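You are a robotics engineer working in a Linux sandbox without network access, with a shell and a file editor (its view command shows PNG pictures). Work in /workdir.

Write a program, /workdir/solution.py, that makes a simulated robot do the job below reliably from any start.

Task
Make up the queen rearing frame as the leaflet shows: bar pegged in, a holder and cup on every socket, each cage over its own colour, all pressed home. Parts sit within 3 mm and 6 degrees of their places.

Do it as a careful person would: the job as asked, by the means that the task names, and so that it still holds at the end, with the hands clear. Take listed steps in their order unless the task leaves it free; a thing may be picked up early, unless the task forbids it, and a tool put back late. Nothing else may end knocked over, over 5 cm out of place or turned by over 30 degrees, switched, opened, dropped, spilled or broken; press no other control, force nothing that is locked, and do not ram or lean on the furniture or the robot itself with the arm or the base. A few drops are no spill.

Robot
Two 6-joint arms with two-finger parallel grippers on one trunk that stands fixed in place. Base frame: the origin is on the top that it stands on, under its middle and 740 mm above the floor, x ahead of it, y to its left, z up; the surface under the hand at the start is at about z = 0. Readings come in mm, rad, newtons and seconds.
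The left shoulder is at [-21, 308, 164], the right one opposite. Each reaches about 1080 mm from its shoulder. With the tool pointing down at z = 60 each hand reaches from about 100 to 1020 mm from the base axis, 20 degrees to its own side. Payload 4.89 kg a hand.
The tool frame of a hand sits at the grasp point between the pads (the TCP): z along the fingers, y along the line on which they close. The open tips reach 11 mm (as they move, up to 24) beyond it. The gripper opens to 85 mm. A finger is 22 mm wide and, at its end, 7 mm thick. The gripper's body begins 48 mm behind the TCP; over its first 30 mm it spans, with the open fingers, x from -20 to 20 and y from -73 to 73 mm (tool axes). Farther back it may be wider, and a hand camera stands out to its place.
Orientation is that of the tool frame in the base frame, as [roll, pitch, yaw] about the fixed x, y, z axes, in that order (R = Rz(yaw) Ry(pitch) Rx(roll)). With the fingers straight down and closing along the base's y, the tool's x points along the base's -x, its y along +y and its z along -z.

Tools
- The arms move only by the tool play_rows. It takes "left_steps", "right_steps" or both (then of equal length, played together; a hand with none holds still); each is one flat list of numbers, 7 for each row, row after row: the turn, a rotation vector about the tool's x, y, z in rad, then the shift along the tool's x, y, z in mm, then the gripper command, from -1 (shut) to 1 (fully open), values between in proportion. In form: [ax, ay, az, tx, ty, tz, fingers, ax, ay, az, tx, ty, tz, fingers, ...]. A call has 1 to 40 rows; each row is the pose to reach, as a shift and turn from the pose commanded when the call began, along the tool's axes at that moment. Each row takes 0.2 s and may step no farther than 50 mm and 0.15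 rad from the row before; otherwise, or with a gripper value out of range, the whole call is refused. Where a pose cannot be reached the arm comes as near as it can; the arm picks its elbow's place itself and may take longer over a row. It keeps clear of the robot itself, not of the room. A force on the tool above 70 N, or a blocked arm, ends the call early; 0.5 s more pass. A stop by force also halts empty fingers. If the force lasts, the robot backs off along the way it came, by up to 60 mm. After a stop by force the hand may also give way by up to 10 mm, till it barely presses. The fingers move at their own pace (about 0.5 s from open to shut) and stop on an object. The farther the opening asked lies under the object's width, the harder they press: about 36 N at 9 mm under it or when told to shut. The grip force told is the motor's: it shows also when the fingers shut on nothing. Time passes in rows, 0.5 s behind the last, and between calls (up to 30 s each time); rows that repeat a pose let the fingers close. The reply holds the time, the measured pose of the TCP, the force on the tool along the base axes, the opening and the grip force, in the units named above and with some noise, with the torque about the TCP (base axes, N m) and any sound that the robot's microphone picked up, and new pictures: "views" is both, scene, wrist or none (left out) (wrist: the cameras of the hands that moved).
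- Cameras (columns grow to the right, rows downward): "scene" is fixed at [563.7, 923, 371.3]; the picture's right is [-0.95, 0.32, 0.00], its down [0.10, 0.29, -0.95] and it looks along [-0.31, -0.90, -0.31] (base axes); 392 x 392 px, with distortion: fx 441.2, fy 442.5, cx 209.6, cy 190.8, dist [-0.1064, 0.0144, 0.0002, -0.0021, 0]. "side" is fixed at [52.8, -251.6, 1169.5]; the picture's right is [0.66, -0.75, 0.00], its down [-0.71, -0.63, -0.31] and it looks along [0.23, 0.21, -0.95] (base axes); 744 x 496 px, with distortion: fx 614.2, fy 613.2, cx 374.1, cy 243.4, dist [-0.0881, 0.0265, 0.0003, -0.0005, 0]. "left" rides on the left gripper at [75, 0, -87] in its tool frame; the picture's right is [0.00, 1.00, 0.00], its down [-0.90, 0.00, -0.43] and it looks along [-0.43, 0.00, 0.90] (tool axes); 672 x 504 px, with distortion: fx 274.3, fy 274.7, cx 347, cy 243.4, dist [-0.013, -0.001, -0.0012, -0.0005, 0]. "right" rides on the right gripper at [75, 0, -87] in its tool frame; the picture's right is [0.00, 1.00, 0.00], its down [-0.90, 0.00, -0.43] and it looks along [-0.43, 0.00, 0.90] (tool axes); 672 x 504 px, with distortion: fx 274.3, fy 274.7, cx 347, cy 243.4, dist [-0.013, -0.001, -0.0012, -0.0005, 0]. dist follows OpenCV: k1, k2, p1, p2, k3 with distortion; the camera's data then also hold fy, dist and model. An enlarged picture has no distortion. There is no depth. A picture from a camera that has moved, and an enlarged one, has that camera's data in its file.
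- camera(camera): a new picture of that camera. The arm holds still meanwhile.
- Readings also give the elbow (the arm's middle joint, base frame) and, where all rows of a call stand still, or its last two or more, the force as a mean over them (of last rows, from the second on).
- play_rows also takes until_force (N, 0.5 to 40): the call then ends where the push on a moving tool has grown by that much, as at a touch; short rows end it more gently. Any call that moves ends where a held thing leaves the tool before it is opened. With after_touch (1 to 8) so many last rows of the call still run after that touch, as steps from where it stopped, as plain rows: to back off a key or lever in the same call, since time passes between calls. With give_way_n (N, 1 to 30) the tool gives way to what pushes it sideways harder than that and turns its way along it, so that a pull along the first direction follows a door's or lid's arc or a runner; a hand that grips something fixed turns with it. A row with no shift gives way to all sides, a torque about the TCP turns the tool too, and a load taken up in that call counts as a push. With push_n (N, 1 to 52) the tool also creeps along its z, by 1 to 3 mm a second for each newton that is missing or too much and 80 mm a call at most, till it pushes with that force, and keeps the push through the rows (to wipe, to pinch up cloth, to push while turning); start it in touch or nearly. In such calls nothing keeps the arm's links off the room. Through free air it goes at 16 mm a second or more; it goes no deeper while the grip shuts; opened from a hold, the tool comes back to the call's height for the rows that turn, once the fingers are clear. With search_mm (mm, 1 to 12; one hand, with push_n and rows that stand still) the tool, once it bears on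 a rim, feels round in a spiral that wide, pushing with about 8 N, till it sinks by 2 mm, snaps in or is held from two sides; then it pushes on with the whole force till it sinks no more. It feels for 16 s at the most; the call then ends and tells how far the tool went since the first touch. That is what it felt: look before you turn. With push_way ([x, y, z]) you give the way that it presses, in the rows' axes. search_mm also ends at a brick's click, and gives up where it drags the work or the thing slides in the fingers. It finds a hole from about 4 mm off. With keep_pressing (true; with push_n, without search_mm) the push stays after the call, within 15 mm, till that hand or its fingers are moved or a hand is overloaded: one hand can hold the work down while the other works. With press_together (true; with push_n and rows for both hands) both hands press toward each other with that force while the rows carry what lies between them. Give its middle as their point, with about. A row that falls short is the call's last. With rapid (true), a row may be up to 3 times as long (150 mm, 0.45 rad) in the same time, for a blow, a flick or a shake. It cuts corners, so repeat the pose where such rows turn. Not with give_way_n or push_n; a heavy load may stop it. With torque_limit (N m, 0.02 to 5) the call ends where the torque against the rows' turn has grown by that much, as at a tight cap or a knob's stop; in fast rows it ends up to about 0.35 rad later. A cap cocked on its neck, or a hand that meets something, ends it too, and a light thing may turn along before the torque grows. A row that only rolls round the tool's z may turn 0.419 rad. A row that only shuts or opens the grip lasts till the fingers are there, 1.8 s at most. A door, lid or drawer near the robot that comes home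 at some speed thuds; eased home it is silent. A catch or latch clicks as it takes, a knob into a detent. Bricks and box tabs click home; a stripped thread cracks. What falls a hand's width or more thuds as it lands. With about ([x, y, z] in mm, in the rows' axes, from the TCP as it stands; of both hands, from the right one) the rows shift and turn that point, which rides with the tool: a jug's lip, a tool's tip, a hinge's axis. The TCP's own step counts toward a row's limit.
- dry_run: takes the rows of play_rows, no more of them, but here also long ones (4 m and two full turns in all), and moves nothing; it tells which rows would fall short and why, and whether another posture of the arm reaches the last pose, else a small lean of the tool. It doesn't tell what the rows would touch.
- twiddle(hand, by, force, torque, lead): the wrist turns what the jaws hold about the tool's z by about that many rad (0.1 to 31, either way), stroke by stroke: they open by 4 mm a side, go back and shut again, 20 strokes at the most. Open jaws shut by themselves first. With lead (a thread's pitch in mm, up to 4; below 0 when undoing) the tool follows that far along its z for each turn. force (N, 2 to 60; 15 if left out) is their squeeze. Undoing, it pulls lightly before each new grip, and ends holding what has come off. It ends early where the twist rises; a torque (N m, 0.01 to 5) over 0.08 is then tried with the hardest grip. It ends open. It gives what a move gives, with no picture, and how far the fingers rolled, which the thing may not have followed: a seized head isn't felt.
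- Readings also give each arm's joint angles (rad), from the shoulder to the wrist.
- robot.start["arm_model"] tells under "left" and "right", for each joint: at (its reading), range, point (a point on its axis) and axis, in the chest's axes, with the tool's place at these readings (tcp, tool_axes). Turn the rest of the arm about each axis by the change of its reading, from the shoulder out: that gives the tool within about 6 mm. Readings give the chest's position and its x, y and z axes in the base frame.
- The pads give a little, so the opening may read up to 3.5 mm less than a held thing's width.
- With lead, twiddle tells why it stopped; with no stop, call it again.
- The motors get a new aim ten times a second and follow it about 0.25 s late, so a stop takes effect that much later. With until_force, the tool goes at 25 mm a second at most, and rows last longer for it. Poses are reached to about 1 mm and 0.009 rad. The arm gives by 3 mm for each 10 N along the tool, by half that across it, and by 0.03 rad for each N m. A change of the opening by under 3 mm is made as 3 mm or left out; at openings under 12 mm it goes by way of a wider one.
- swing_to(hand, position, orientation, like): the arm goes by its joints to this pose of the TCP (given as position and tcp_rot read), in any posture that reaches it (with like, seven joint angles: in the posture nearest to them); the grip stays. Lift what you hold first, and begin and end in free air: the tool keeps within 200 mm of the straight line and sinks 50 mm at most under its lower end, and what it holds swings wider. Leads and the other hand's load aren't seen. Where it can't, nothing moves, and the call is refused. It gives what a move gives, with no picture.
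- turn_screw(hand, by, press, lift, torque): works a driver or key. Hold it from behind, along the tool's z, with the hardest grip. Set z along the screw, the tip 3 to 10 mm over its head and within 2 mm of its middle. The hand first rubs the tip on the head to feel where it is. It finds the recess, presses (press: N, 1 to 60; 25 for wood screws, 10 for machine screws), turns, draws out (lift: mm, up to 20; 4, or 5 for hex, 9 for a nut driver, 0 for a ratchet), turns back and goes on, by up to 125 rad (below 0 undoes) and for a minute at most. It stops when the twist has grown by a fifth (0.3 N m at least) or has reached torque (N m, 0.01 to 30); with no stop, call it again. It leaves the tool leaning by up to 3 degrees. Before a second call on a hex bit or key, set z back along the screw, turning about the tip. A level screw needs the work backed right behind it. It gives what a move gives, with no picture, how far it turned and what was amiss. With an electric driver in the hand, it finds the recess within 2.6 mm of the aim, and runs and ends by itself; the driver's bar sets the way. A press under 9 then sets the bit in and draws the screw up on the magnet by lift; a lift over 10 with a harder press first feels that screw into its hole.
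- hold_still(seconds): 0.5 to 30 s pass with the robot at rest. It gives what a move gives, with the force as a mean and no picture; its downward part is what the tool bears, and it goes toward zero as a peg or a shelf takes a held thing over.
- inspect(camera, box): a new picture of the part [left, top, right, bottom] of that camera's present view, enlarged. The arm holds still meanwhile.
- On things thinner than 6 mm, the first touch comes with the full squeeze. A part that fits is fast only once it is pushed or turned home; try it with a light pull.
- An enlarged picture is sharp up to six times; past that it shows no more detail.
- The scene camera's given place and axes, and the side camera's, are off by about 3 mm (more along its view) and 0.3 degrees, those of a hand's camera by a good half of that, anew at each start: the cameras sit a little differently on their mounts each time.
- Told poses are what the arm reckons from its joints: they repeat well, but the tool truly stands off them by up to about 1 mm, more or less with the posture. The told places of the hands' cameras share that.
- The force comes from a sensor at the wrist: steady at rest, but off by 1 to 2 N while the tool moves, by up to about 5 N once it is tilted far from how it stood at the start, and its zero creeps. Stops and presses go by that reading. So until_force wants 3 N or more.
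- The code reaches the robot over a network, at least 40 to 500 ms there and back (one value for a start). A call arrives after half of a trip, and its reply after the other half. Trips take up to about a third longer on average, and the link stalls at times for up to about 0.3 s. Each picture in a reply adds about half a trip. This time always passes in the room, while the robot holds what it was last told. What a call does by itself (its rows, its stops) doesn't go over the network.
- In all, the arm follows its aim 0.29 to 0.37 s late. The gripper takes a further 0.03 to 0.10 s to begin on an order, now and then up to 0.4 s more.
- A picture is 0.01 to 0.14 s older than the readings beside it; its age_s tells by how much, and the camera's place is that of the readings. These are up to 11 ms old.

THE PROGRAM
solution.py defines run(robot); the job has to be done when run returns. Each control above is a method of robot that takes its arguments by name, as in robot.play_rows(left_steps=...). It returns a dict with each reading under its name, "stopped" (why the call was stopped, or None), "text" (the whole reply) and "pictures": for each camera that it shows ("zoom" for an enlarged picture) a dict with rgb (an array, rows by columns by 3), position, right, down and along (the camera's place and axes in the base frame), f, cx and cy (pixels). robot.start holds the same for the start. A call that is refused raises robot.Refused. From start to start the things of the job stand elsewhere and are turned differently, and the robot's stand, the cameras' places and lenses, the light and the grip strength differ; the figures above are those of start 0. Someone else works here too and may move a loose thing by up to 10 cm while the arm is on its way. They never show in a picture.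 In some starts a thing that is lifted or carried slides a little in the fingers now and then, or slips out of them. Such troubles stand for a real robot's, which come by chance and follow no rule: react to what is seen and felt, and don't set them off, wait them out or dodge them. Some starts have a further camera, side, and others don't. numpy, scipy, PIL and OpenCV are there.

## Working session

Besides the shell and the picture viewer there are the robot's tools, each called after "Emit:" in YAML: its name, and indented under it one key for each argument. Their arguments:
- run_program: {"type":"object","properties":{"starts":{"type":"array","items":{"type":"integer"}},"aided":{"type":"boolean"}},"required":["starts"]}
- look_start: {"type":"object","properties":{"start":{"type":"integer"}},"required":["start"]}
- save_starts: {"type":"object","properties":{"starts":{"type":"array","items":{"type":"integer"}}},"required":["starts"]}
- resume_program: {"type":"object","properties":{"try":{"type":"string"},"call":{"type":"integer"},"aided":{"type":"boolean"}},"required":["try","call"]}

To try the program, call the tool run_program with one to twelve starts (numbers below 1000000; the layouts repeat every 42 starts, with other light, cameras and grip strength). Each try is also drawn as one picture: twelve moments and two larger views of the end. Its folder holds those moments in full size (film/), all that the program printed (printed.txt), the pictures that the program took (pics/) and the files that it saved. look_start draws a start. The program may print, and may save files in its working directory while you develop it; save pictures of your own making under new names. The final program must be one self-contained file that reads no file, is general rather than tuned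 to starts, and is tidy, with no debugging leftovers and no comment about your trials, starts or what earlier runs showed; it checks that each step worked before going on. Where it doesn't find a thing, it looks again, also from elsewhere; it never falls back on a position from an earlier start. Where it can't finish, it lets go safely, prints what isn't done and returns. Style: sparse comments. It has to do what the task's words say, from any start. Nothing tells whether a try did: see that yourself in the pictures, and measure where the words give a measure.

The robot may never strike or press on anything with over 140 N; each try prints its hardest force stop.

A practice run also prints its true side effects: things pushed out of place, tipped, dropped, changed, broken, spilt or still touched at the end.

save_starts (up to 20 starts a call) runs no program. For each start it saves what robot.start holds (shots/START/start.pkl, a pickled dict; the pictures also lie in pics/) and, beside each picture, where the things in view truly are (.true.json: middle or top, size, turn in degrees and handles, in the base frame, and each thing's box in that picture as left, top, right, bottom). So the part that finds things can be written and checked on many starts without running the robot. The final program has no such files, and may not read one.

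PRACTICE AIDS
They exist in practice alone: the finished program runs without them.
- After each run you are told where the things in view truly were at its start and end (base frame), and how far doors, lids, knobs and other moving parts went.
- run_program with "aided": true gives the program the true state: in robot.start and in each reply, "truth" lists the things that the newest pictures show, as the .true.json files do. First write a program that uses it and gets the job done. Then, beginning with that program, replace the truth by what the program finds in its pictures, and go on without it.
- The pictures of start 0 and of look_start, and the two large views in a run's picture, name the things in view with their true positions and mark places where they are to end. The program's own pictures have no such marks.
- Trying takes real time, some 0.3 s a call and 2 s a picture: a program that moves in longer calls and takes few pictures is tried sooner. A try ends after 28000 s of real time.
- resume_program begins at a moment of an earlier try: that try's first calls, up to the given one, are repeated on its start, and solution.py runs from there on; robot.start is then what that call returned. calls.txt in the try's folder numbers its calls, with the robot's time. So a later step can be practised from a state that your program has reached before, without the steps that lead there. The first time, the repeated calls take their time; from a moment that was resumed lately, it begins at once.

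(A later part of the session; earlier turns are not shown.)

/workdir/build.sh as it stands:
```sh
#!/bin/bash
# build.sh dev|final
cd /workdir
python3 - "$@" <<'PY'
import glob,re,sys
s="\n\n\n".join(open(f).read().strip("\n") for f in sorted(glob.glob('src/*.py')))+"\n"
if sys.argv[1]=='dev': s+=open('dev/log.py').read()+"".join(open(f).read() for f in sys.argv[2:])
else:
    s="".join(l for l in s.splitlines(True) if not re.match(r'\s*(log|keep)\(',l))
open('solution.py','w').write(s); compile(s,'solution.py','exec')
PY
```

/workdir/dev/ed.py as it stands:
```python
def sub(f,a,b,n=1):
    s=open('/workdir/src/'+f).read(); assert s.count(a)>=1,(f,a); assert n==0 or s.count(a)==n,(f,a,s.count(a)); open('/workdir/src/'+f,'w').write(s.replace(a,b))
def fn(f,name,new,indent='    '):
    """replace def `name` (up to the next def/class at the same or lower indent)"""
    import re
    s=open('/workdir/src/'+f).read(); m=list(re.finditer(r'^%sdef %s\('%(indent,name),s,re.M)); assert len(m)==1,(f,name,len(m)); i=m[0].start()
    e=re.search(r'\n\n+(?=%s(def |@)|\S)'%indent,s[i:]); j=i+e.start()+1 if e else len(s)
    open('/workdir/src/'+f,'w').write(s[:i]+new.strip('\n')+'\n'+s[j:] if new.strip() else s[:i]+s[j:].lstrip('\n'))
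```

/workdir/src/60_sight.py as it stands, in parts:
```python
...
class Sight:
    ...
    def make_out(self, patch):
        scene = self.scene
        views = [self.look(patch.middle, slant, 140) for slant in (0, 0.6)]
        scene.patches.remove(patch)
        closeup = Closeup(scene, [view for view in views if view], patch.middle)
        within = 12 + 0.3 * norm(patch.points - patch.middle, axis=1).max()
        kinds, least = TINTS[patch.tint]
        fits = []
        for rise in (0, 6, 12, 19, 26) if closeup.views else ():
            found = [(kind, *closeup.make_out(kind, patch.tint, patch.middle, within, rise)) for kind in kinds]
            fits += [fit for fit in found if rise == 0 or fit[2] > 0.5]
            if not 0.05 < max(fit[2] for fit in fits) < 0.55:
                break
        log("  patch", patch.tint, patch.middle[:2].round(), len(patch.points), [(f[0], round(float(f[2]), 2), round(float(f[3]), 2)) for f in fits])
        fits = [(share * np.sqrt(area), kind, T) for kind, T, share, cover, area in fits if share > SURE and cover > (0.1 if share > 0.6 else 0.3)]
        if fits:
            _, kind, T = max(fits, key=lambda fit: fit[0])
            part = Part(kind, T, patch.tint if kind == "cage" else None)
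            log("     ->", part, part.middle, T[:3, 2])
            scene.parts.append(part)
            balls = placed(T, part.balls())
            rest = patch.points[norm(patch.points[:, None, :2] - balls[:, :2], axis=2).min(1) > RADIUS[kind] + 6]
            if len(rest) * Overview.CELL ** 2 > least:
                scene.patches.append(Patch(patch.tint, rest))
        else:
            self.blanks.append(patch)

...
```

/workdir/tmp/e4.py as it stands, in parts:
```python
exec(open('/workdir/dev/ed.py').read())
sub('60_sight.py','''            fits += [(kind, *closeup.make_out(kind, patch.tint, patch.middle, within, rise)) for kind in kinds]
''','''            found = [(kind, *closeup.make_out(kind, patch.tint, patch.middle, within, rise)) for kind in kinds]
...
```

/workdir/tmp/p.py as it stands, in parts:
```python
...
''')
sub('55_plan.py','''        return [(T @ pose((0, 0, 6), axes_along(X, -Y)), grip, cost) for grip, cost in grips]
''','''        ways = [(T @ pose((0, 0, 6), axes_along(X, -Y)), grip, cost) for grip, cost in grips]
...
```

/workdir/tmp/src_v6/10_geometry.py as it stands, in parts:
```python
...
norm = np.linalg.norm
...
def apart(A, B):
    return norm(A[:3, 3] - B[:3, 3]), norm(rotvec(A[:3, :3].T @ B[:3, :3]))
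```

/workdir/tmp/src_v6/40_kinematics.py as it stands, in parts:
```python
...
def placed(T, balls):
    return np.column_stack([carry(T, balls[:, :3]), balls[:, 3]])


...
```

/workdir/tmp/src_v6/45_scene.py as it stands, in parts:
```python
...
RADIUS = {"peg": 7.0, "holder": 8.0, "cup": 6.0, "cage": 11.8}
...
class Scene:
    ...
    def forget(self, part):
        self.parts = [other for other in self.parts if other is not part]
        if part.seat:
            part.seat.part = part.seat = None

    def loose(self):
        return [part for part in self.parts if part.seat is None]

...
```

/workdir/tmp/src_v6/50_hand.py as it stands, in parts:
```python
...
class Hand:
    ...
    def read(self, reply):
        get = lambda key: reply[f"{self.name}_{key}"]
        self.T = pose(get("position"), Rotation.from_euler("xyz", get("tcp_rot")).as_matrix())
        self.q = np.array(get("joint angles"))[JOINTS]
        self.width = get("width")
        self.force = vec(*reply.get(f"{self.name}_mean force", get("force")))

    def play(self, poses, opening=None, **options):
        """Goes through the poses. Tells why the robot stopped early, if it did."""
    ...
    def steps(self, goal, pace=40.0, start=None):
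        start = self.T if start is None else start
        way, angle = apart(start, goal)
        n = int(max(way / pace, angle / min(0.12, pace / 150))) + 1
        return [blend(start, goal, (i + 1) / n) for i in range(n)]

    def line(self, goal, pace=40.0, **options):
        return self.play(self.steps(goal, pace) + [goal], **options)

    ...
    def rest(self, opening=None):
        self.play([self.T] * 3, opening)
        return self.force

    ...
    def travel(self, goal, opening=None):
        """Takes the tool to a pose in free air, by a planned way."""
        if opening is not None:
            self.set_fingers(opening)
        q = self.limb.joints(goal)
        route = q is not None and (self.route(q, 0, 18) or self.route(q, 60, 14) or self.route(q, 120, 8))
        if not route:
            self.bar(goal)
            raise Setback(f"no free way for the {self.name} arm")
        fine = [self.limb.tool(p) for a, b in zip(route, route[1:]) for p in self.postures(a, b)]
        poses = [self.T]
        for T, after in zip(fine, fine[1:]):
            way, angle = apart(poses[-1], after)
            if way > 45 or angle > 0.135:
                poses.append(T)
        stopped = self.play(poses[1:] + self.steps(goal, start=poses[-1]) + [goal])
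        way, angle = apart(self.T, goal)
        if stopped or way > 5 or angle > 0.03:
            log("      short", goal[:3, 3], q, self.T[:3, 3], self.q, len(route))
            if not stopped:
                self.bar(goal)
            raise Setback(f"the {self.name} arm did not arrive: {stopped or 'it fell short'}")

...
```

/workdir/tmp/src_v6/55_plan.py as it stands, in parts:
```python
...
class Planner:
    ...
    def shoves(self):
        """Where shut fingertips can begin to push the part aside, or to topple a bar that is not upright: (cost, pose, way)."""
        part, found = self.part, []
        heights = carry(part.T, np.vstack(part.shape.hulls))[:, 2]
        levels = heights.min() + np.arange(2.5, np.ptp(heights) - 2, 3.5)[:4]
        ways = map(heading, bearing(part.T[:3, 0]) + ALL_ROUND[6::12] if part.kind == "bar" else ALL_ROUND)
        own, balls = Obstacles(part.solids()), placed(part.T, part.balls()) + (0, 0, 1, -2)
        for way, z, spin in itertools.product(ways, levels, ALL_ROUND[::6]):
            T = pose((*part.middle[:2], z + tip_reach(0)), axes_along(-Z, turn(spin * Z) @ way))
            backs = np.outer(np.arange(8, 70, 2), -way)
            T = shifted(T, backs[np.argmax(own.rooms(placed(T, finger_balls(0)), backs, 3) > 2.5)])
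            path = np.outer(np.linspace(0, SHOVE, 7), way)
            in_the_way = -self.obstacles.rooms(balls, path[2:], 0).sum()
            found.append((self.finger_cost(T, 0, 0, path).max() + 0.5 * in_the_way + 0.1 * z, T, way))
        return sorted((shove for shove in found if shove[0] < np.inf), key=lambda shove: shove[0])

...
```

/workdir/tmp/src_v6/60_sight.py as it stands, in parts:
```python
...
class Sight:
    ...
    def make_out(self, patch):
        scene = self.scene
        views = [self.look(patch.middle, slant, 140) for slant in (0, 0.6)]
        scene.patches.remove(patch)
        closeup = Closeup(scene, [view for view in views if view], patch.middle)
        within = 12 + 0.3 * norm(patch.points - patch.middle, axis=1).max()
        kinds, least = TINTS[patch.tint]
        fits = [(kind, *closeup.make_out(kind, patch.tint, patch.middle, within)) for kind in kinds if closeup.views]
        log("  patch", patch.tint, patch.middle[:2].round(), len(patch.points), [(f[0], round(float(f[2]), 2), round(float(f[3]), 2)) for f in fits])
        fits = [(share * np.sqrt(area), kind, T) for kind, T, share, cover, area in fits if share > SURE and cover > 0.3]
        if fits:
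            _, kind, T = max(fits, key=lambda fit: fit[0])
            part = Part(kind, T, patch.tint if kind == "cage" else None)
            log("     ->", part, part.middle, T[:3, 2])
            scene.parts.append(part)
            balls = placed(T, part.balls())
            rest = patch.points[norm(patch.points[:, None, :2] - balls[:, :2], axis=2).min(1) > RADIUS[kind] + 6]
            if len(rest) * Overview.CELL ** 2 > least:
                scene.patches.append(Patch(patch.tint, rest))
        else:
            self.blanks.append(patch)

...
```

View /workdir/tmp/a.png

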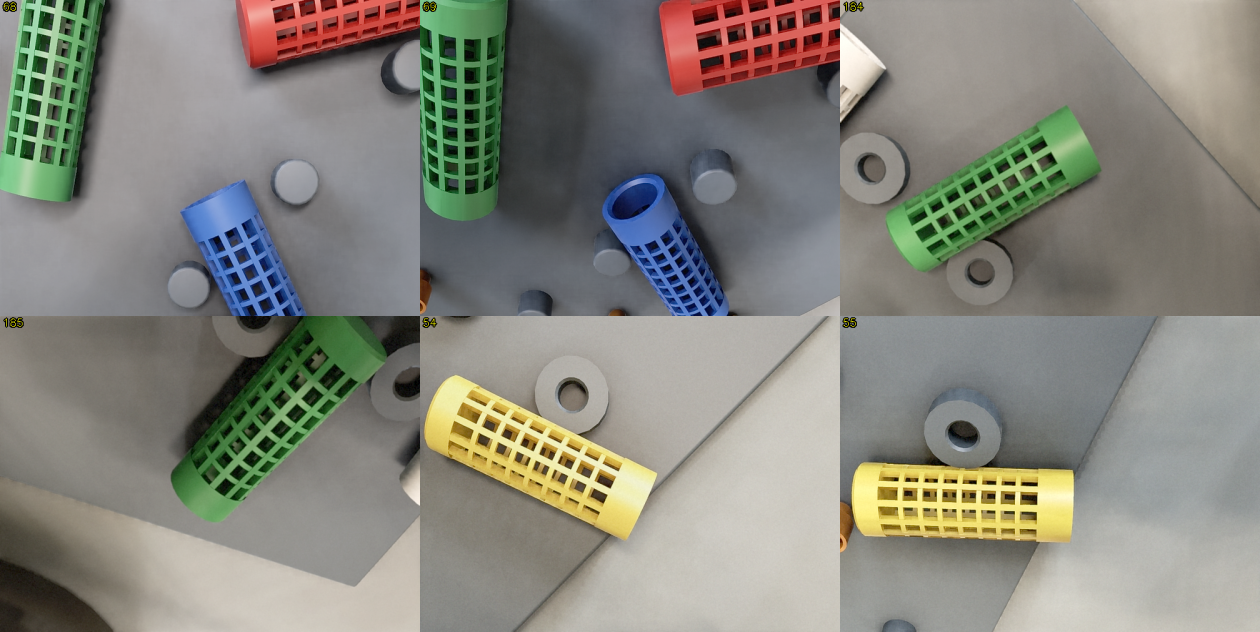

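```bash
cd /workdir && grep -n "class Obstacles" -A42 src/40_kinematics.py && cat > tmp/e5.py <<'E'
exec(open('/workdir/dev/ed.py').read())
sub('60_sight.py',"cover > (0.1 if share > 0.6 else 0.3)]","cover > 0.3]")
sub('60_sight.py','''            scene.parts.append(part)
            balls = placed(T, part.balls())
''','''            balls = placed(T, part.balls())
            for other in scene.loose():
                if other.kind != "bar" and norm(balls[:, :3] - other.middle, axis=1).min() < RADIUS[kind] + 2:
                    scene.forget(other)
            scene.parts.append(part)
''')
sub('50_hand.py','''        stopped = self.play(poses[1:] + self.steps(goal, start=poses[-1]) + [goal])
''','''        stopped = self.play(poses[1:] + self.steps(goal, start=poses[-1]) + [goal])
        if not stopped and 2 < apart(self.T, goal)[0] < 20:
            stopped = self.line(goal, 10)
''')
sub('55_plan.py','''Where shut fingertips can begin to push the part aside, or to topple a bar that is not upright: (cost, pose, way).''','''Where shut fingertips can begin to push the part aside: (cost, pose, way).''')
E
python3 tmp/e5.py; grep -n "play_rows" runs/048_start44/calls.txt | awk '$0~/ 4[012][0-9]\./' | head -20; sed -n 225,245p runs/048_start44/calls.txt | cut -c1-250
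```

```text
116:class Obstacles:
117-    """Boxes and cylinders, each given as its pose, its half sizes and whether it is round about its z."""
118-
119-    def __init__(self, solids):
120-        self.centres = np.array([T[:3, 3] for T, _, _ in solids])
121-        self.axes = np.array([T[:3, :3] for T, _, _ in solids])
122-        self.halves = np.array([half for _, half, _ in solids], float)
123-        self.round = np.array([is_round for _, _, is_round in solids])
124-
125-    def distances(self, points, which):
126-        local = np.abs((points - self.centres[which, None]) @ self.axes[which])
127-        is_round, halves = self.round[which], self.halves[which, None]
128-        local[is_round, :, 0] = np.hypot(local[is_round, :, 0], local[is_round, :, 1])
129-        local -= halves
130-        local[is_round, :, 1] = -1e3
131-        return norm(local.clip(0), axis=2) + local.max(2).clip(None, 0)
132-
133-    def rooms(self, balls, shifts, enough):
134-        """The room left round the balls at each of these shifts."""
135-        points = (balls[:, :3] + shifts[:, None]).reshape(-1, 3)
136-        middle = (points.min(0) + points.max(0)) / 2
137-        span = norm(points - middle, axis=1).max() + balls[:, 3].max()
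138-        near = np.flatnonzero(self.distances(middle[None], np.arange(len(self.round)))[:, 0] < span + enough)
139-        if not len(near):
140-            return np.full(len(shifts), enough)
141-        batches = np.array_split(near, min(len(near), 1 + len(near) * len(points) // 50000))
142-        nearest = functools.reduce(np.minimum, (self.distances(points, batch).min(0) for batch in batches))
143-        return (nearest.reshape(len(shifts), -1) - balls[:, 3]).min(1).clip(None, enough)
144-
145-    def room(self, balls, enough=30.0):
146-        return self.rooms(balls, np.zeros((1, 3)), enough)[0]
147-
148-
149-def block(T, low, high):
150-    return T @ pose(np.add(low, high) / 2), np.subtract(high, low) / 2, False
151-
152-
153-def drum(T, radius, z0, z1, at=(0, 0)):
154-    return T @ pose((*at, (z0 + z1) / 2)), vec(radius, radius, (z1 - z0) / 2), True
155-
156-
197:197 400.6 s play_rows
198:198 402.2 s play_rows
199:199 404.0 s play_rows
200:200 409.5 s play_rows
201:201 411.7 s play_rows
202:202 419.6 s play_rows
203:203 422.9 s play_rows
225 470.8 s inspect
226 471.1 s camera
227 472.7 s play_rows
228 473.9 s play_rows
229 475.1 s play_rows
230 476.6 s play_rows
231 478.2 s play_rows
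232 479.8 s play_rows
233 481.5 s play_rows
234 481.7 s inspect
235 482.0 s camera
236 483.6 s play_rows
237 483.8 s inspect
238 484.1 s camera
239 485.7 s play_rows
240 486.9 s play_rows
241 488.1 s play_rows
242 489.6 s play_rows
243 491.2 s play_rows
244 492.9 s play_rows
245 494.5 s play_rows
```

```bash
cd /workdir && cat > tmp/e6.py <<'E'
exec(open('/workdir/dev/ed.py').read())
sub('50_hand.py','''        if not stopped and 2 < apart(self.T, goal)[0] < 20:
            stopped = self.line(goal, 10)
''','''        if apart(self.T, goal)[0] > 1.5:
            self.rest()
''')
E
python3 tmp/e6.py; ./build.sh dev; df -h /workdir | tail -1
```

```text
/dev/vda        252G  4.5G   77G   6% /
```

Emit:
run_program:
  starts: [98,104,124,85,88,89,91,93,94,95,97,99]

```text
start 98: the program ran to its end; ended at 2334 s after 1216 calls; force stops 0; side effects: none; picture: runs/049_start98/film.png
truly, at the start (base frame, mm): rearing frame middle [344.0, 138.0, 41.0], turned 86.0 degrees; cell bar middle [509.0, 436.0, 19.0], turned -3.0 degrees; locking peg middle [265.0, 591.0, 10.0], turned -12.0 degrees; locking peg middle [339.0, 505.0, 15.0], turned 145.0 degrees; cell cup middle [503.0, -188.0, 17.0], turned 58.0 degrees; cell cup middle [374.0, -102.0, 17.0], turned -13.0 degrees; cell cup middle [336.0, -28.0, 9.0], turned 160.0 degrees; cell cup middle [333.0, -194.0, 17.0], turned -118.0 degrees; cell cup middle [513.0, -241.0, 17.0], turned -179.0 degrees; cup holder middle [253.0, 518.0, 16.0], turned -123.0 degrees; queen cage middle [363.0, -128.0, 20.0], turned 25.0 degrees; cup holder middle [189.0, 505.0, 8.0], turned -149.0 degrees; queen cage middle [211.0, -367.0, 12.0], turned 49.0 degrees; cup holder middle [192.0, 415.0, 8.0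], turned -155.0 degrees; queen cage middle [455.0, -19.0, 17.0], turned 30.0 degrees; cup holder middle [188.0, 251.0, 8.0], turned 124.0 degrees
truly, at the end (base frame, mm): rearing frame middle [343.0, 139.0, 41.0], turned 87.0 degrees; cell bar middle [342.0, 138.0, 61.0], turned 87.0 degrees; locking peg middle [357.0, 260.0, 66.0], turned 87.0 degrees; locking peg middle [343.0, 16.0, 66.0], turned 87.0 degrees; cell cup middle [340.0, 94.0, 88.0], turned 140.0 degrees; cell cup middle [345.0, 182.0, 88.0], turned 49.0 degrees; cell cup middle [347.0, 226.0, 88.0], turned -151.0 degrees; cell cup middle [342.0, 138.0, 88.0], turned -81.0 degrees; cell cup middle [338.0, 50.0, 88.0], turned -109.0 degrees; cup holder middle [342.0, 138.0, 76.0], turned 98.0 degrees; queen cage middle [338.0, 50.0, 99.0], turned -36.0 degrees; cup holder middle [340.0, 94.0, 76.0], turned 72.0 degrees; queen cage middle [340.0, 94.0, 99.0], turned -112.0 degrees; cup holder middle [345.0, 182.0, 76.0], turned 103.0 degrees; queen cage middle [342.0, 138.0, 99.0], turned 14.0 degrees; cup holder middle [347.0, 226.0, 76.0], turned 87.0 degrees
The frame is made up.

start 104: the program ran to its end; ended at 2765 s after 1301 calls; force stops 0; side effects: none; picture: runs/049_start104/film.png
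truly, at the start (base frame, mm): rearing frame middle [357.0, 133.0, 41.0], turned -89.0 degrees; cell bar middle [432.0, 547.0, 19.0], turned -91.0 degrees; locking peg middle [348.0, 362.0, 15.0], turned 147.0 degrees; locking peg middle [513.0, 503.0, 15.0], turned 162.0 degrees; cell cup middle [399.0, -119.0, 17.0], turned 176.0 degrees; cell cup middle [346.0, -200.0, 17.0], turned 35.0 degrees; cell cup middle [411.0, -241.0, 17.0], turned 147.0 degrees; cell cup middle [396.0, -200.0, 17.0], turned 27.0 degrees; cell cup middle [370.0, -288.0, 17.0], turned 88.0 degrees; cup holder middle [263.0, 528.0, 16.0], turned -33.0 degrees; queen cage middle [347.0, -110.0, 20.0], turned 27.0 degrees; cup holder middle [142.0, 496.0, 8.0], turned -173.0 degrees; queen cage middle [233.0, -307.0, 19.0], turned 105.0 degrees; cup holder middle [253.0, 421.0, 16.0], turned -101.0 degrees; queen cage middle [483.0, 64.0, 12.0], turned -151.0 degrees; cup holder middle [212.0, 255.0, 8.0], turned 67.0 degrees
truly, at the end (base frame, mm): rearing frame middle [359.0, 132.0, 41.0], turned -89.0 degrees; cell bar middle [360.0, 132.0, 61.0], turned -89.0 degrees; locking peg middle [350.0, 253.0, 66.0], turned -89.0 degrees; locking peg middle [353.0, 10.0, 66.0], turned -103.0 degrees; cell cup middle [361.0, 43.0, 88.0], turned 137.0 degrees; cell cup middle [360.0, 87.0, 88.0], turned 83.0 degrees; cell cup middle [359.0, 175.0, 88.0], turned 135.0 degrees; cell cup middle [359.0, 131.0, 88.0], turned 83.0 degrees; cell cup middle [358.0, 219.0, 88.0], turned 175.0 degrees; cup holder middle [358.0, 220.0, 76.0], turned 59.0 degrees; queen cage middle [358.0, 220.0, 99.0], turned -24.0 degrees; cup holder middle [361.0, 44.0, 76.0], turned 46.0 degrees; queen cage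 middle [359.0, 176.0, 99.0], turned -21.0 degrees; cup holder middle [360.0, 88.0, 76.0], turned 52.0 degrees; queen cage middle [360.0, 132.0, 99.0], turned 7.0 degrees; cup holder middle [360.0, 132.0, 76.0], turned -14.0 degrees
the peg at the blue end: the peg is not in the fingers; looking again
the peg at the blue end: the peg is not in its place; looking again
the holder on yellow: the left hand met something; looking again
the holder on yellow: the left hand met something; looking again
the holder on yellow: the left hand met something; looking again
the holder on yellow: the left hand met something; looking again
The frame is made up.

start 124: the program ran to its end; ended at 2509 s after 1298 calls; force stops 0; side effects: none; picture: runs/049_start124/film.png
truly, at the start (base frame, mm): rearing frame middle [299.0, 80.0, 41.0], turned -11.0 degrees; cell bar middle [465.0, 435.0, 19.0], turned -90.0 degrees; locking peg middle [425.0, 435.0, 15.0], turned 175.0 degrees; locking peg middle [368.0, 544.0, 15.0], turned 142.0 degrees; cell cup middle [301.0, -107.0, 17.0], turned -90.0 degrees; cell cup middle [338.0, -29.0, 9.0], turned 141.0 degrees; cell cup middle [344.0, -187.0, 17.0], turned 17.0 degrees; cell cup middle [476.0, -278.0, 17.0], turned 73.0 degrees; cell cup middle [381.0, -145.0, 17.0], turned 49.0 degrees; cup holder middle [194.0, 544.0, 8.0], turned -64.0 degrees; queen cage middle [366.0, -294.0, 20.0], turned -111.0 degrees; cup holder middle [237.0, 497.0, 16.0], turned 46.0 degrees; queen cage middle [432.0, -197.0, 20.0], turned -62.0 degrees; cup holder middle [176.0, 360.0, 8.0], turned 178.0 degrees; queen cage middle [484.0, 24.0, 12.0], turned -175.0 degrees; cup holder middle [265.0, 298.0, 16.0], turned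 -32.0 degrees
truly, at the end (base frame, mm): rearing frame middle [301.0, 81.0, 41.0], turned -11.0 degrees; cell bar middle [300.0, 81.0, 61.0], turned -11.0 degrees; locking peg middle [180.0, 96.0, 66.0], turned -11.0 degrees; locking peg middle [419.0, 51.0, 66.0], turned -11.0 degrees; cell cup middle [214.0, 97.0, 88.0], turned 99.0 degrees; cell cup middle [387.0, 65.0, 88.0], turned 164.0 degrees; cell cup middle [301.0, 81.0, 88.0], turned 64.0 degrees; cell cup middle [257.0, 89.0, 88.0], turned 170.0 degrees; cell cup middle [344.0, 73.0, 88.0], turned 120.0 degrees; cup holder middle [300.0, 81.0, 76.0], turned 64.0 degrees; queen cage middle [214.0, 97.0, 99.0], turned -79.0 degrees; cup holder middle [214.0, 97.0, 76.0], turned 74.0 degrees; queen cage middle [257.0, 89.0, 99.0], turned -78.0 degrees; cup holder middle [344.0, 73.0, 76.0], turned 64.0 degrees; queen cage middle [300.0, 81.0, 99.0], turned -89.0 degrees; cup holder middle [387.0, 65.0, 76.0], turned 10.0 degrees
the bar: the bar is not in the fingers; looking again
the cup on green: the cup is not in the fingers; looking again
The frame is made up.

start 85: the program ran to its end; ended at 2130 s after 1200 calls; force stops 0; side effects: none; picture: runs/049_start85/film.png
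truly, at the start (base frame, mm): rearing frame middle [303.0, 99.0, 41.0], turned 178.0 degrees; cell bar middle [465.0, 335.0, 19.0], turned -90.0 degrees; locking peg middle [391.0, 456.0, 15.0], turned -12.0 degrees; locking peg middle [399.0, 253.0, 15.0], turned -114.0 degrees; cell cup middle [532.0, -318.0, 9.0], turned 76.0 degrees; cell cup middle [308.0, -155.0, 17.0], turned 164.0 degrees; cell cup middle [390.0, -411.0, 17.0], turned -118.0 degrees; cell cup middle [470.0, -267.0, 17.0], turned 113.0 degrees; cell cup middle [533.0, -212.0, 9.0], turned -53.0 degrees; cup holder middle [196.0, 455.0, 8.0], turned -108.0 degrees; queen cage middle [394.0, -360.0, 20.0], turned -107.0 degrees; cup holder middle [298.0, 460.0, 16.0], turned -85.0 degrees; queen cage middle [339.0, -339.0, 20.0], turned -60.0 degrees; cup holder middle [271.0, 323.0, 16.0], turned -63.0 degrees; queen cage middle [486.0, -40.0, 12.0], turned 152.0 degrees; cup holder middle [107.0, 272.0, 8.0], turned 95.0 degrees
truly, at the end (base frame, mm): rearing frame middle [302.0, 98.0, 41.0], turned 177.0 degrees; cell bar middle [302.0, 99.0, 61.0], turned 177.0 degrees; locking peg middle [180.0, 111.0, 66.0], turned 177.0 degrees; locking peg middle [425.0, 100.0, 66.0], turned 178.0 degrees; cell cup middle [346.0, 96.0, 88.0], turned 110.0 degrees; cell cup middle [214.0, 103.0, 88.0], turned 27.0 degrees; cell cup middle [389.0, 94.0, 88.0], turned -96.0 degrees; cell cup middle [302.0, 98.0, 88.0], turned -172.0 degrees; cell cup middle [257.0, 101.0, 88.0], turned 77.0 degrees; cup holder middle [346.0, 96.0, 76.0], turned 81.0 degrees; queen cage middle [389.0, 94.0, 99.0], turned -51.0 degrees; cup holder middle [302.0, 99.0, 76.0], turned 62.0 degrees; queen cage middle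 [346.0, 96.0, 99.0], turned -32.0 degrees; cup holder middle [389.0, 94.0, 76.0], turned 14.0 degrees; queen cage middle [302.0, 99.0, 99.0], turned -3.0 degrees; cup holder middle [258.0, 101.0, 76.0], turned 72.0 degrees
the holder on yellow: the left arm did not arrive: it fell short; looking again
The frame is made up.

start 88: the program ran to its end; ended at 2954 s after 1406 calls; force stops 0; side effects: none; picture: runs/049_start88/film.png
truly, at the start (base frame, mm): rearing frame middle [346.0, 68.0, 41.0], turned 175.0 degrees; cell bar middle [465.0, 435.0, 19.0], turned -90.0 degrees; locking peg middle [382.0, 569.0, 15.0], turned 33.0 degrees; locking peg middle [402.0, 461.0, 15.0], turned -76.0 degrees; cell cup middle [504.0, -273.0, 17.0], turned -110.0 degrees; cell cup middle [467.0, -298.0, 17.0], turned -131.0 degrees; cell cup middle [353.0, -216.0, 17.0], turned 139.0 degrees; cell cup middle [344.0, -58.0, 17.0], turned 117.0 degrees; cell cup middle [424.0, -139.0, 17.0], turned 7.0 degrees; cup holder middle [176.0, 491.0, 8.0], turned 1.0 degrees; queen cage middle [415.0, -292.0, 20.0], turned 46.0 degrees; cup holder middle [247.0, 570.0, 16.0], turned -11.0 degrees; queen cage middle [373.0, -174.0, 20.0], turned 143.0 degrees; cup holder middle [251.0, 369.0, 16.0], turned 18.0 degrees; queen cage middle [459.0, -68.0, 20.0], turned 160.0 degrees; cup holder middle [246.0, 280.0, 8.0], turned -83.0 degrees
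truly, at the end (base frame, mm): rearing frame middle [344.0, 67.0, 41.0], turned 175.0 degrees; cell bar middle [344.0, 67.0, 61.0], turned 174.0 degrees; locking peg middle [224.0, 86.0, 66.0], turned 175.0 degrees; locking peg middle [466.0, 63.0, 66.0], turned 175.0 degrees; cell cup middle [344.0, 67.0, 88.0], turned -40.0 degrees; cell cup middle [387.0, 62.0, 88.0], turned 141.0 degrees; cell cup middle [300.0, 71.0, 88.0], turned 7.0 degrees; cell cup middle [256.0, 75.0, 88.0], turned -71.0 degrees; cell cup middle [431.0, 58.0, 88.0], turned -140.0 degrees; cup holder middle [387.0, 63.0, 76.0], turned 81.0 degrees; queen cage middle [431.0, 58.0, 99.0], turned -91.0 degrees; cup holder middle [431.0, 58.0, 76.0], turned 74.0 degrees; queen cage middle [388.0, 63.0, 99.0], turned -53.0 degrees; cup holder middle [300.0, 71.0, 76.0], turned 49.0 degrees; queen cage middle [344.0, 67.0, 99.0], turned 20.0 degrees; cup holder middle [256.0, 75.0, 76.0], turned -166.0 degrees
the cup on green: the cup is not where it was; looking again
the cage on white: the white cage is not in the fingers; looking again
The frame is made up.

start 89: the program ran to its end; ended at 2830 s after 1325 calls; force stops 0; side effects: none; picture: runs/049_start89/film.png
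truly, at the start (base frame, mm): rearing frame middle [374.0, 2.0, 41.0], turned -150.0 degrees; cell bar middle [462.0, 345.0, 19.0], turned -91.0 degrees; locking peg middle [405.0, 407.0, 15.0], turned -6.0 degrees; locking peg middle [340.0, 490.0, 15.0], turned 42.0 degrees; cell cup middle [401.0, -242.0, 17.0], turned -135.0 degrees; cell cup middle [389.0, -403.0, 17.0], turned 172.0 degrees; cell cup middle [393.0, -372.0, 17.0], turned 54.0 degrees; cell cup middle [342.0, -259.0, 17.0], turned -25.0 degrees; cell cup middle [340.0, -201.0, 17.0], turned -90.0 degrees; cup holder middle [207.0, 348.0, 8.0], turned 75.0 degrees; queen cage middle [527.0, -386.0, 20.0], turned -14.0 degrees; cup holder middle [213.0, 458.0, 11.0], turned 166.0 degrees; queen cage middle [385.0, -312.0, 20.0], turned -175.0 degrees; cup holder middle [243.0, 153.0, 8.0], turned -133.0 degrees; queen cage middle [400.0, -174.0, 20.0], turned -152.0 degrees; cup holder middle [234.0, 345.0, 16.0], turned -58.0 degrees
truly, at the end (base frame, mm): rearing frame middle [372.0, -1.0, 41.0], turned -150.0 degrees; cell bar middle [371.0, 0.0, 61.0], turned -150.0 degrees; locking peg middle [474.0, 68.0, 66.0], turned -149.0 degrees; locking peg middle [263.0, -56.0, 66.0], turned -150.0 degrees; cell cup middle [295.0, -45.0, 88.0], turned -71.0 degrees; cell cup middle [409.0, 21.0, 88.0], turned 148.0 degrees; cell cup middle [371.0, 0.0, 88.0], turned -72.0 degrees; cell cup middle [333.0, -23.0, 88.0], turned -7.0 degrees; cell cup middle [375.0, -29.0, 6.0], turned 69.0 degrees; cup holder middle [409.0, 22.0, 76.0], turned 176.0 degrees; queen cage middle [526.0, -390.0, 19.0], turned -100.0 degrees; cup holder middle [447.0, 44.0, 76.0], turned -39.0 degrees; queen cage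 middle [409.0, 22.0, 99.0], turned 93.0 degrees; cup holder middle [295.0, -45.0, 76.0], turned 60.0 degrees; queen cage middle [371.0, 0.0, 99.0], turned 25.0 degrees; cup holder middle [371.0, 0.0, 76.0], turned 49.0 degrees
the cup on blue: the cup is not in the fingers; looking again
the cup on white: the cup lay where the fingers could not take it; looking again
the cup on white: the cup lay where the fingers could not take it; looking again
the cup on white: the cup lay where the fingers could not take it; looking again
the cup on white: the cup lay where the fingers could not take it; looking again
the cup on white: the cup lay where the fingers could not take it; looking again
the cup on white: the cup lay where the fingers could not take it; looking again
the cup on white: the cup lay where the fingers could not take it; looking again
the cup on white: the cup lay where the fingers could not take it; looking again
the cup on white: the cup lay where the fingers could not take it; looking again
Not done: the cup on white, the cage on white

start 91: the program ran to its end; ended at 2322 s after 1245 calls; force stops 0; side effects: none; picture: runs/049_start91/film.png
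truly, at the start (base frame, mm): rearing frame middle [370.0, 30.0, 41.0], turned -90.0 degrees; cell bar middle [487.0, 379.0, 19.0], turned 99.0 degrees; locking peg middle [334.0, 391.0, 15.0], turned -26.0 degrees; locking peg middle [342.0, 225.0, 15.0], turned 24.0 degrees; cell cup middle [502.0, -346.0, 17.0], turned 56.0 degrees; cell cup middle [304.0, -319.0, 17.0], turned -153.0 degrees; cell cup middle [339.0, -250.0, 17.0], turned -163.0 degrees; cell cup middle [372.0, -210.0, 17.0], turned -122.0 degrees; cell cup middle [490.0, -252.0, 17.0], turned 111.0 degrees; cup holder middle [169.0, 352.0, 8.0], turned 136.0 degrees; queen cage middle [522.0, -306.0, 20.0], turned 4.0 degrees; cup holder middle [186.0, 435.0, 8.0], turned -66.0 degrees; queen cage middle [444.0, -293.0, 20.0], turned 30.0 degrees; cup holder middle [226.0, 327.0, 8.0], turned -140.0 degrees; queen cage middle [436.0, -135.0, 20.0], turned 115.0 degrees; cup holder middle [190.0, 161.0, 8.0], turned 118.0 degrees
truly, at the end (base frame, mm): rearing frame middle [372.0, 28.0, 41.0], turned -90.0 degrees; cell bar middle [372.0, 28.0, 61.0], turned -90.0 degrees; locking peg middle [364.0, -94.0, 66.0], turned -90.0 degrees; locking peg middle [364.0, 150.0, 66.0], turned -90.0 degrees; cell cup middle [372.0, 71.0, 88.0], turned 47.0 degrees; cell cup middle [372.0, 27.0, 88.0], turned 151.0 degrees; cell cup middle [372.0, -61.0, 88.0], turned -179.0 degrees; cell cup middle [371.0, 115.0, 88.0], turned -163.0 degrees; cell cup middle [372.0, -17.0, 88.0], turned 87.0 degrees; cup holder middle [372.0, 27.0, 76.0], turned 60.0 degrees; queen cage middle [372.0, 116.0, 99.0], turned 124.0 degrees; cup holder middle [372.0, 115.0, 76.0], turned 60.0 degrees; queen cage middle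 [372.0, 72.0, 99.0], turned -177.0 degrees; cup holder middle [372.0, 71.0, 76.0], turned -162.0 degrees; queen cage middle [372.0, 28.0, 99.0], turned 3.0 degrees; cup holder middle [372.0, -60.0, 76.0], turned 60.0 degrees
the holder on yellow: the holder is not in the fingers; looking again
the cup on blue: the cup is not where it was; looking again
the cage on red: the red cage is not where it was; looking again
The frame is made up.

start 93: the program ran to its end; ended at 2792 s after 1538 calls; force stops 0; side effects: none; picture: runs/049_start93/film.png
truly, at the start (base frame, mm): rearing frame middle [336.0, 10.0, 41.0], turned -17.0 degrees; cell bar middle [465.0, 335.0, 19.0], turned -90.0 degrees; locking peg middle [338.0, 439.0, 15.0], turned 120.0 degrees; locking peg middle [431.0, 277.0, 15.0], turned 175.0 degrees; cell cup middle [500.0, -381.0, 17.0], turned 109.0 degrees; cell cup middle [405.0, -238.0, 17.0], turned -145.0 degrees; cell cup middle [490.0, -461.0, 9.0], turned 13.0 degrees; cell cup middle [327.0, -127.0, 9.0], turned 94.0 degrees; cell cup middle [466.0, -259.0, 17.0], turned -46.0 degrees; cup holder middle [179.0, 371.0, 8.0], turned -73.0 degrees; queen cage middle [354.0, -265.0, 20.0], turned -58.0 degrees; cup holder middle [251.0, 408.0, 16.0], turned 14.0 degrees; queen cage middle [511.0, -337.0, 19.0], turned -57.0 degrees; cup holder middle [221.0, 259.0, 11.0], turned 163.0 degrees; queen cage middle [460.0, -152.0, 19.0], turned -172.0 degrees; cup holder middle [150.0, 254.0, 8.0], turned -152.0 degrees
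truly, at the end (base frame, mm): rearing frame middle [338.0, 12.0, 41.0], turned -17.0 degrees; cell bar middle [337.0, 12.0, 61.0], turned -17.0 degrees; locking peg middle [453.0, -31.0, 66.0], turned -17.0 degrees; locking peg middle [219.0, 40.0, 66.0], turned -18.0 degrees; cell cup middle [295.0, 24.0, 88.0], turned -63.0 degrees; cell cup middle [379.0, -1.0, 88.0], turned -71.0 degrees; cell cup middle [253.0, 38.0, 88.0], turned -68.0 degrees; cell cup middle [421.0, -14.0, 88.0], turned 82.0 degrees; cell cup middle [337.0, 11.0, 88.0], turned 177.0 degrees; cup holder middle [295.0, 25.0, 76.0], turned 54.0 degrees; queen cage middle [253.0, 38.0, 99.0], turned 47.0 degrees; cup holder middle [337.0, 12.0, 76.0], turned 57.0 degrees; queen cage middle [295.0, 25.0, 99.0], turned -90.0 degrees; cup holder middle [253.0, 38.0, 76.0], turned -133.0 degrees; queen cage middle [337.0, 12.0, 99.0], turned 68.0 degrees; cup holder middle [421.0, -14.0, 76.0], turned 79.0 degrees
the cage on green: the green cage does not go in; looking again
The frame is made up.

start 94: the program ran to its end; ended at 2483 s after 1204 calls; force stops 0; side effects: none; picture: runs/049_start94/film.png
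truly, at the start (base frame, mm): rearing frame middle [328.0, 158.0, 41.0], turned 178.0 degrees; cell bar middle [527.0, 525.0, 19.0], turned 106.0 degrees; locking peg middle [368.0, 556.0, 15.0], turned 170.0 degrees; locking peg middle [427.0, 368.0, 15.0], turned 39.0 degrees; cell cup middle [308.0, -3.0, 6.0], turned -1.0 degrees; cell cup middle [364.0, -183.0, 17.0], turned -78.0 degrees; cell cup middle [387.0, -221.0, 17.0], turned 43.0 degrees; cell cup middle [321.0, -311.0, 17.0], turned 124.0 degrees; cell cup middle [493.0, -323.0, 9.0], turned -32.0 degrees; cup holder middle [246.0, 569.0, 16.0], turned 83.0 degrees; queen cage middle [428.0, -297.0, 20.0], turned 160.0 degrees; cup holder middle [283.0, 457.0, 16.0], turned -162.0 degrees; queen cage middle [517.0, -223.0, 20.0], turned 117.0 degrees; cup holder middle [194.0, 319.0, 8.0], turned 167.0 degrees; queen cage middle [356.0, -85.0, 20.0], turned 88.0 degrees; cup holder middle [249.0, 359.0, 16.0], turned 7.0 degrees
truly, at the end (base frame, mm): rearing frame middle [326.0, 156.0, 41.0], turned 178.0 degrees; cell bar middle [325.0, 157.0, 61.0], turned 178.0 degrees; locking peg middle [204.0, 168.0, 66.0], turned 178.0 degrees; locking peg middle [448.0, 160.0, 66.0], turned 178.0 degrees; cell cup middle [413.0, 154.0, 88.0], turned -161.0 degrees; cell cup middle [238.0, 160.0, 88.0], turned 8.0 degrees; cell cup middle [282.0, 158.0, 88.0], turned 164.0 degrees; cell cup middle [326.0, 157.0, 88.0], turned -72.0 degrees; cell cup middle [370.0, 155.0, 88.0], turned 119.0 degrees; cup holder middle [325.0, 157.0, 76.0], turned 18.0 degrees; queen cage middle [413.0, 154.0, 99.0], turned -80.0 degrees; cup holder middle [369.0, 155.0, 76.0], turned 20.0 degrees; queen cage middle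 [369.0, 155.0, 99.0], turned -29.0 degrees; cup holder middle [237.0, 160.0, 76.0], turned 74.0 degrees; queen cage middle [325.0, 157.0, 99.0], turned -87.0 degrees; cup holder middle [281.0, 158.0, 76.0], turned -13.0 degrees
the cage on green: the green cage is not where it was; looking again
The frame is made up.

start 95: the program ran to its end; ended at 2360 s after 1198 calls; force stops 0; side effects: none; picture: runs/049_start95/film.png
truly, at the start (base frame, mm): rearing frame middle [367.0, 21.0, 41.0], turned -89.0 degrees; cell bar middle [470.0, 439.0, 19.0], turned 81.0 degrees; locking peg middle [365.0, 436.0, 15.0], turned 91.0 degrees; locking peg middle [416.0, 252.0, 15.0], turned 91.0 degrees; cell cup middle [489.0, -197.0, 17.0], turned -138.0 degrees; cell cup middle [324.0, -151.0, 17.0], turned 94.0 degrees; cell cup middle [518.0, -240.0, 17.0], turned -25.0 degrees; cell cup middle [308.0, -414.0, 17.0], turned 64.0 degrees; cell cup middle [373.0, -342.0, 17.0], turned 21.0 degrees; cup holder middle [278.0, 462.0, 16.0], turned -91.0 degrees; queen cage middle [537.0, -342.0, 17.0], turned -92.0 degrees; cup holder middle [178.0, 389.0, 8.0], turned -117.0 degrees; queen cage middle [358.0, -304.0, 20.0], turned 65.0 degrees; cup holder middle [179.0, 255.0, 8.0], turned -147.0 degrees; queen cage middle [489.0, 0.0, 12.0], turned 139.0 degrees; cup holder middle [257.0, 198.0, 16.0], turned -94.0 degrees
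truly, at the end (base frame, mm): rearing frame middle [372.0, 20.0, 41.0], turned -89.0 degrees; cell bar middle [371.0, 21.0, 61.0], turned -89.0 degrees; locking peg middle [365.0, -102.0, 66.0], turned -89.0 degrees; locking peg middle [362.0, 142.0, 66.0], turned -88.0 degrees; cell cup middle [372.0, -24.0, 88.0], turned -98.0 degrees; cell cup middle [372.0, -67.0, 88.0], turned 132.0 degrees; cell cup middle [371.0, 20.0, 88.0], turned -126.0 degrees; cell cup middle [370.0, 108.0, 88.0], turned 143.0 degrees; cell cup middle [371.0, 65.0, 88.0], turned -112.0 degrees; cup holder middle [372.0, -23.0, 76.0], turned 49.0 degrees; queen cage middle [370.0, 109.0, 99.0], turned -19.0 degrees; cup holder middle [370.0, 109.0, 76.0], turned 60.0 degrees; queen cage middle [371.0, 65.0, 99.0], turned -89.0 degrees; cup holder middle [371.0, 21.0, 76.0], turned 51.0 degrees; queen cage middle [371.0, 21.0, 99.0], turned 121.0 degrees; cup holder middle [371.0, 65.0, 76.0], turned -5.0 degrees
The frame is made up.

start 97: the program ran to its end; ended at 2265 s after 1219 calls; force stops 0; side effects: none; picture: runs/049_start97/film.png
truly, at the start (base frame, mm): rearing frame middle [379.0, -78.0, 41.0], turned -90.0 degrees; cell bar middle [528.0, 214.0, 19.0], turned -176.0 degrees; locking peg middle [412.0, 351.0, 15.0], turned 126.0 degrees; locking peg middle [407.0, 281.0, 15.0], turned 153.0 degrees; cell cup middle [487.0, -321.0, 17.0], turned 170.0 degrees; cell cup middle [361.0, -317.0, 17.0], turned -113.0 degrees; cell cup middle [327.0, -264.0, 17.0], turned 162.0 degrees; cell cup middle [501.0, -373.0, 17.0], turned -6.0 degrees; cell cup middle [364.0, -379.0, 17.0], turned 29.0 degrees; cup holder middle [130.0, 274.0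, 8.0], turned -48.0 degrees; queen cage middle [471.0, -446.0, 20.0], turned 75.0 degrees; cup holder middle [180.0, 253.0, 8.0], turned -160.0 degrees; queen cage middle [404.0, -443.0, 20.0], turned 140.0 degrees; cup holder middle [191.0, 57.0, 8.0], turned -42.0 degrees; queen cage middle [488.0, -106.0, 12.0], turned 44.0 degrees; cup holder middle [246.0, 110.0, 16.0], turned 28.0 degrees
truly, at the end (base frame, mm): rearing frame middle [379.0, -79.0, 41.0], turned -90.0 degrees; cell bar middle [379.0, -80.0, 61.0], turned -90.0 degrees; locking peg middle [372.0, -201.0, 66.0], turned -90.0 degrees; locking peg middle [372.0, 43.0, 66.0], turned -90.0 degrees; cell cup middle [380.0, -80.0, 88.0], turned -50.0 degrees; cell cup middle [380.0, -123.0, 88.0], turned 95.0 degrees; cell cup middle [380.0, -167.0, 88.0], turned -99.0 degrees; cell cup middle [380.0, 8.0, 88.0], turned -129.0 degrees; cell cup middle [380.0, -36.0, 88.0], turned 132.0 degrees; cup holder middle [379.0, 8.0, 76.0], turned 101.0 degrees; queen cage middle [379.0, 8.0, 99.0], turned 18.0 degrees; cup holder middle [379.0, -124.0, 76.0], turned 60.0 degrees; queen cage middle [379.0, -36.0, 99.0], turned 49.0 degrees; cup holder middle [379.0, -36.0, 76.0], turned 62.0 degrees; queen cage middle [379.0, -80.0, 99.0], turned -156.0 degrees; cup holder middle [379.0, -80.0, 76.0], turned 141.0 degrees
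the holder on yellow: no free way for the right arm; looking again
The frame is made up.

start 99: the program ran to its end; ended at 2511 s after 1295 calls; force stops 0; side effects: none; picture: runs/049_start99/film.png
truly, at the start (base frame, mm): rearing frame middle [300.0, -67.0, 41.0], turned -39.0 degrees; cell bar middle [518.0, 324.0, 19.0], turned -72.0 degrees; locking peg middle [291.0, 398.0, 9.0], turned 2.0 degrees; locking peg middle [392.0, 236.0, 15.0], turned 1.0 degrees; cell cup middle [310.0, -457.0, 17.0], turned -118.0 degrees; cell cup middle [476.0, -481.0, 17.0], turned 105.0 degrees; cell cup middle [454.0, -393.0, 17.0], turned 168.0 degrees; cell cup middle [510.0, -505.0, 17.0], turned 152.0 degrees; cell cup middle [408.0, -370.0, 17.0], turned -44.0 degrees; cup holder middle [256.0, 257.0, 16.0], turned -123.0 degrees; queen cage middle [339.0, -525.0, 17.0], turned -3.0 degrees; cup holder middle [108.0, 282.0, 8.0], turned -122.0 degrees; queen cage middle [498.0, -399.0, 20.0], turned 91.0 degrees; cup holder middle [150.0, 143.0, 8.0], turned -167.0 degrees; queen cage middle [497.0, -40.0, 12.0], turned 81.0 degrees; cup holder middle [206.0, 157.0, 8.0], turned -65.0 degrees
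truly, at the end (base frame, mm): rearing frame middle [302.0, -66.0, 41.0], turned -39.0 degrees; cell bar middle [302.0, -66.0, 61.0], turned -39.0 degrees; locking peg middle [392.0, -149.0, 66.0], turned -39.0 degrees; locking peg middle [202.0, 5.0, 66.0], turned -39.0 degrees; cell cup middle [301.0, -66.0, 88.0], turned -116.0 degrees; cell cup middle [268.0, -38.0, 88.0], turned 137.0 degrees; cell cup middle [335.0, -94.0, 88.0], turned -89.0 degrees; cell cup middle [234.0, -10.0, 88.0], turned 74.0 degrees; cell cup middle [370.0, -122.0, 88.0], turned -111.0 degrees; cup holder middle [268.0, -38.0, 76.0], turned 46.0 degrees; queen cage middle [234.0, -10.0, 99.0], turned 53.0 degrees; cup holder middle [234.0, -10.0, 76.0], turned -26.0 degrees; queen cage middle [268.0, -38.0, 99.0], turned -172.0 degrees; cup holder middle [370.0, -122.0, 76.0], turned 66.0 degrees; queen cage middle [302.0, -66.0, 99.0], turned 35.0 degrees; cup holder middle [302.0, -66.0, 76.0], turned 50.0 degrees
the peg at the white end: the peg is not where it was; looking again
The frame is made up.
```

```bash
cd /workdir; python3 dev/sum.py 049 | cut -c1-220; grep -v "view\|push" runs/049_start89/log.txt | awk '/cup is not in the fingers/{c=8} c&&c-- ; /SEAT the cup on white [12] /{c=8}' | cut -c1-200
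```

```text
104 47:survey | 562:pinch 1.6/2.2 | 620:! peg is not in the fingers | 675:pinch 8/2.2 | 679:! peg is not in its place | 808:pinch 1.6/2.2 | 1115:stop 7 (left hand): the force | 1115:! left hand met something | 1142:stop 
124 41:survey | 352:! bar is not in the fingers | 1291:HEARD thud | 1291:! cup is not in the fingers | 1983:stop 7 (left hand): the force | 1996:stop 4 (left hand): the force | 2010:stop 8 (left hand): the force | 2329:p
85 31:survey | 470:pinch 1.5/2.2 | 802:! left arm did not arrive: it fell sho | 1779:stop 12 (right hand): the for | 1982:pinch 1.7/2.2 | 2059:pinch 0.7/0 | cpu 305.78 MB 268 
88 44:survey | 1567:! cup is not where it was | 2479:! white cage is not in the fingers | 2704:pinch 0.4/0 | 2740:pinch 0.2/0 | 2779:pinch 1.7/2.8 | 2844:pinch 0.3/0 | 2881:pinch 1.4/2.2 | cpu 460.53 MB 268 
89 46:survey | 1389:HEARD thud, thud | 1389:! cup is not in the fingers | 1784:PRESS cup -1.40 48.80 | 1786:SHOVE  | 1786:! cup lay where the fingers could not  | 1811:SHOVE  | 1811:! cup lay where the fingers could not 
91 34:survey | 481:pinch 1.4/2.2 | 856:! holder is not in the fingers | 1181:! cup is not where it was | 1815:! red cage is not where it was | 2170:pinch 2.4/2.2 | 2244:pinch 1.5/0 | cpu 341.41 MB 271 
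93 35:survey | 504:pinch 1.4/2.2 | 530:pinch 1.4/0 | 637:pinch 1.6/2.2 | 1992:stop 13 (left hand): the forc | 2007:stop 12 (left hand): the forc | 2021:stop 13 (left hand): the forc | 2036:stop 13 (left hand): the forc |
94 48:survey | 532:pinch 1.4/2.2 | 649:pinch 1.3/2.2 | 1685:PRESS cup -1.40 48.00 | 1798:! green cage is not where it was | 2333:pinch 0.5/0 | 2404:pinch 0.7/0 | cpu 364.49 MB 265 
95 36:survey | 678:pinch 1.5/2.2 | 2146:pinch 1.4/0 | 2194:pinch 0.3/0 | 2277:pinch 1.8/2.2 | cpu 305.56 MB 269 
97 35:survey | 487:pinch 0.3/0 | 826:SETBACK no free way for the right arm | 2105:pinch 1.7/2.2 | 2184:pinch 2.4/2.2 | cpu 328.31 MB 267 
98 38:survey | 508:peg short 35.65 0 | 1611:stop 9 (right hand): the forc | 2104:pinch 0.4/0 | 2167:pinch 1.7/2.2 | 2248:pinch 0.5/0 | cpu 317.35 MB 269 
99 41:survey | 408:! peg is not where it was | 523:pinch 1.5/2.2 | 2296:pinch 1.2/2.2 | 2348:pinch 0.1/0 | 2428:pinch 0.4/0 | cpu 331.71 MB 271 
bar 12 [-0.6 -0.2  0.   0.3  0.3]
holder 60 [-0.5 -0.3  0.1  0.8  1.2]
cup 59 [-1.4 -1.2 -0.8 -0.5  0. ]
cage 59 [-0.5 -0.2  0.3  0.7  0.9]
1389 SETBACK the cup is not in the fingers
1402   patch orange [373. -31.] 67 [('cup', 0.67, 0.84), ('peg', 0.14, 0.13)]
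1402      -> cup [374.1 -28.3   5.7] [-0.9  0.4 -0. ]
1402 SEAT the cup on blue 2 MB 265 cpu 160
1402     direct inf
1402     direct 1.14
1402    pick cup [ 400.6 -241.8   16.5] [0. 0. 1.] right tool [-0. -0. -1.] hold [ 0. -0. -1.] [ 0.   0.  33.5] open 9.00 short 0.00
1416     follow [-0.1  0.3  0.1] 0.10 0.82
1786     direct inf
1786     staging inf
1786    SHOVE cup [374.1 -28.3   5.7] None
1786 SETBACK the cup lay where the fingers could not take it
1802   patch white [ 360. -105.] 174 [('holder', 0.01, 0.16), ('cage', 0.0, 0.0)]
1811   patch orange [374. -30.] 83 [('cup', 0.38, 0.39), ('peg', 0.17, 0.08)]
1811      -> cup [374.1 -27.8   5.7] [-0.9  0.4 -0. ]
1811 SEAT the cup on white 2 MB 265 cpu 211
1811     direct inf
1811     staging inf
1811    SHOVE cup [374.1 -27.8   5.7] None
1811 SETBACK the cup lay where the fingers could not take it
1834   patch white [ 531. -259.] 85 [('holder', 0.0, 0.0), ('cage', 0.0, 0.0)]
1843   patch white [ 350. -106.] 42 [('holder', 0.0, 0.0), ('cage', 0.0, 0.0)]
1852   patch orange [374. -29.] 76 [('cup', 0.38, 0.4), ('peg', 0.16, 0.09)]
1852      -> cup [374.3 -28.1   5.8] [-0.9  0.4 -0. ]
```

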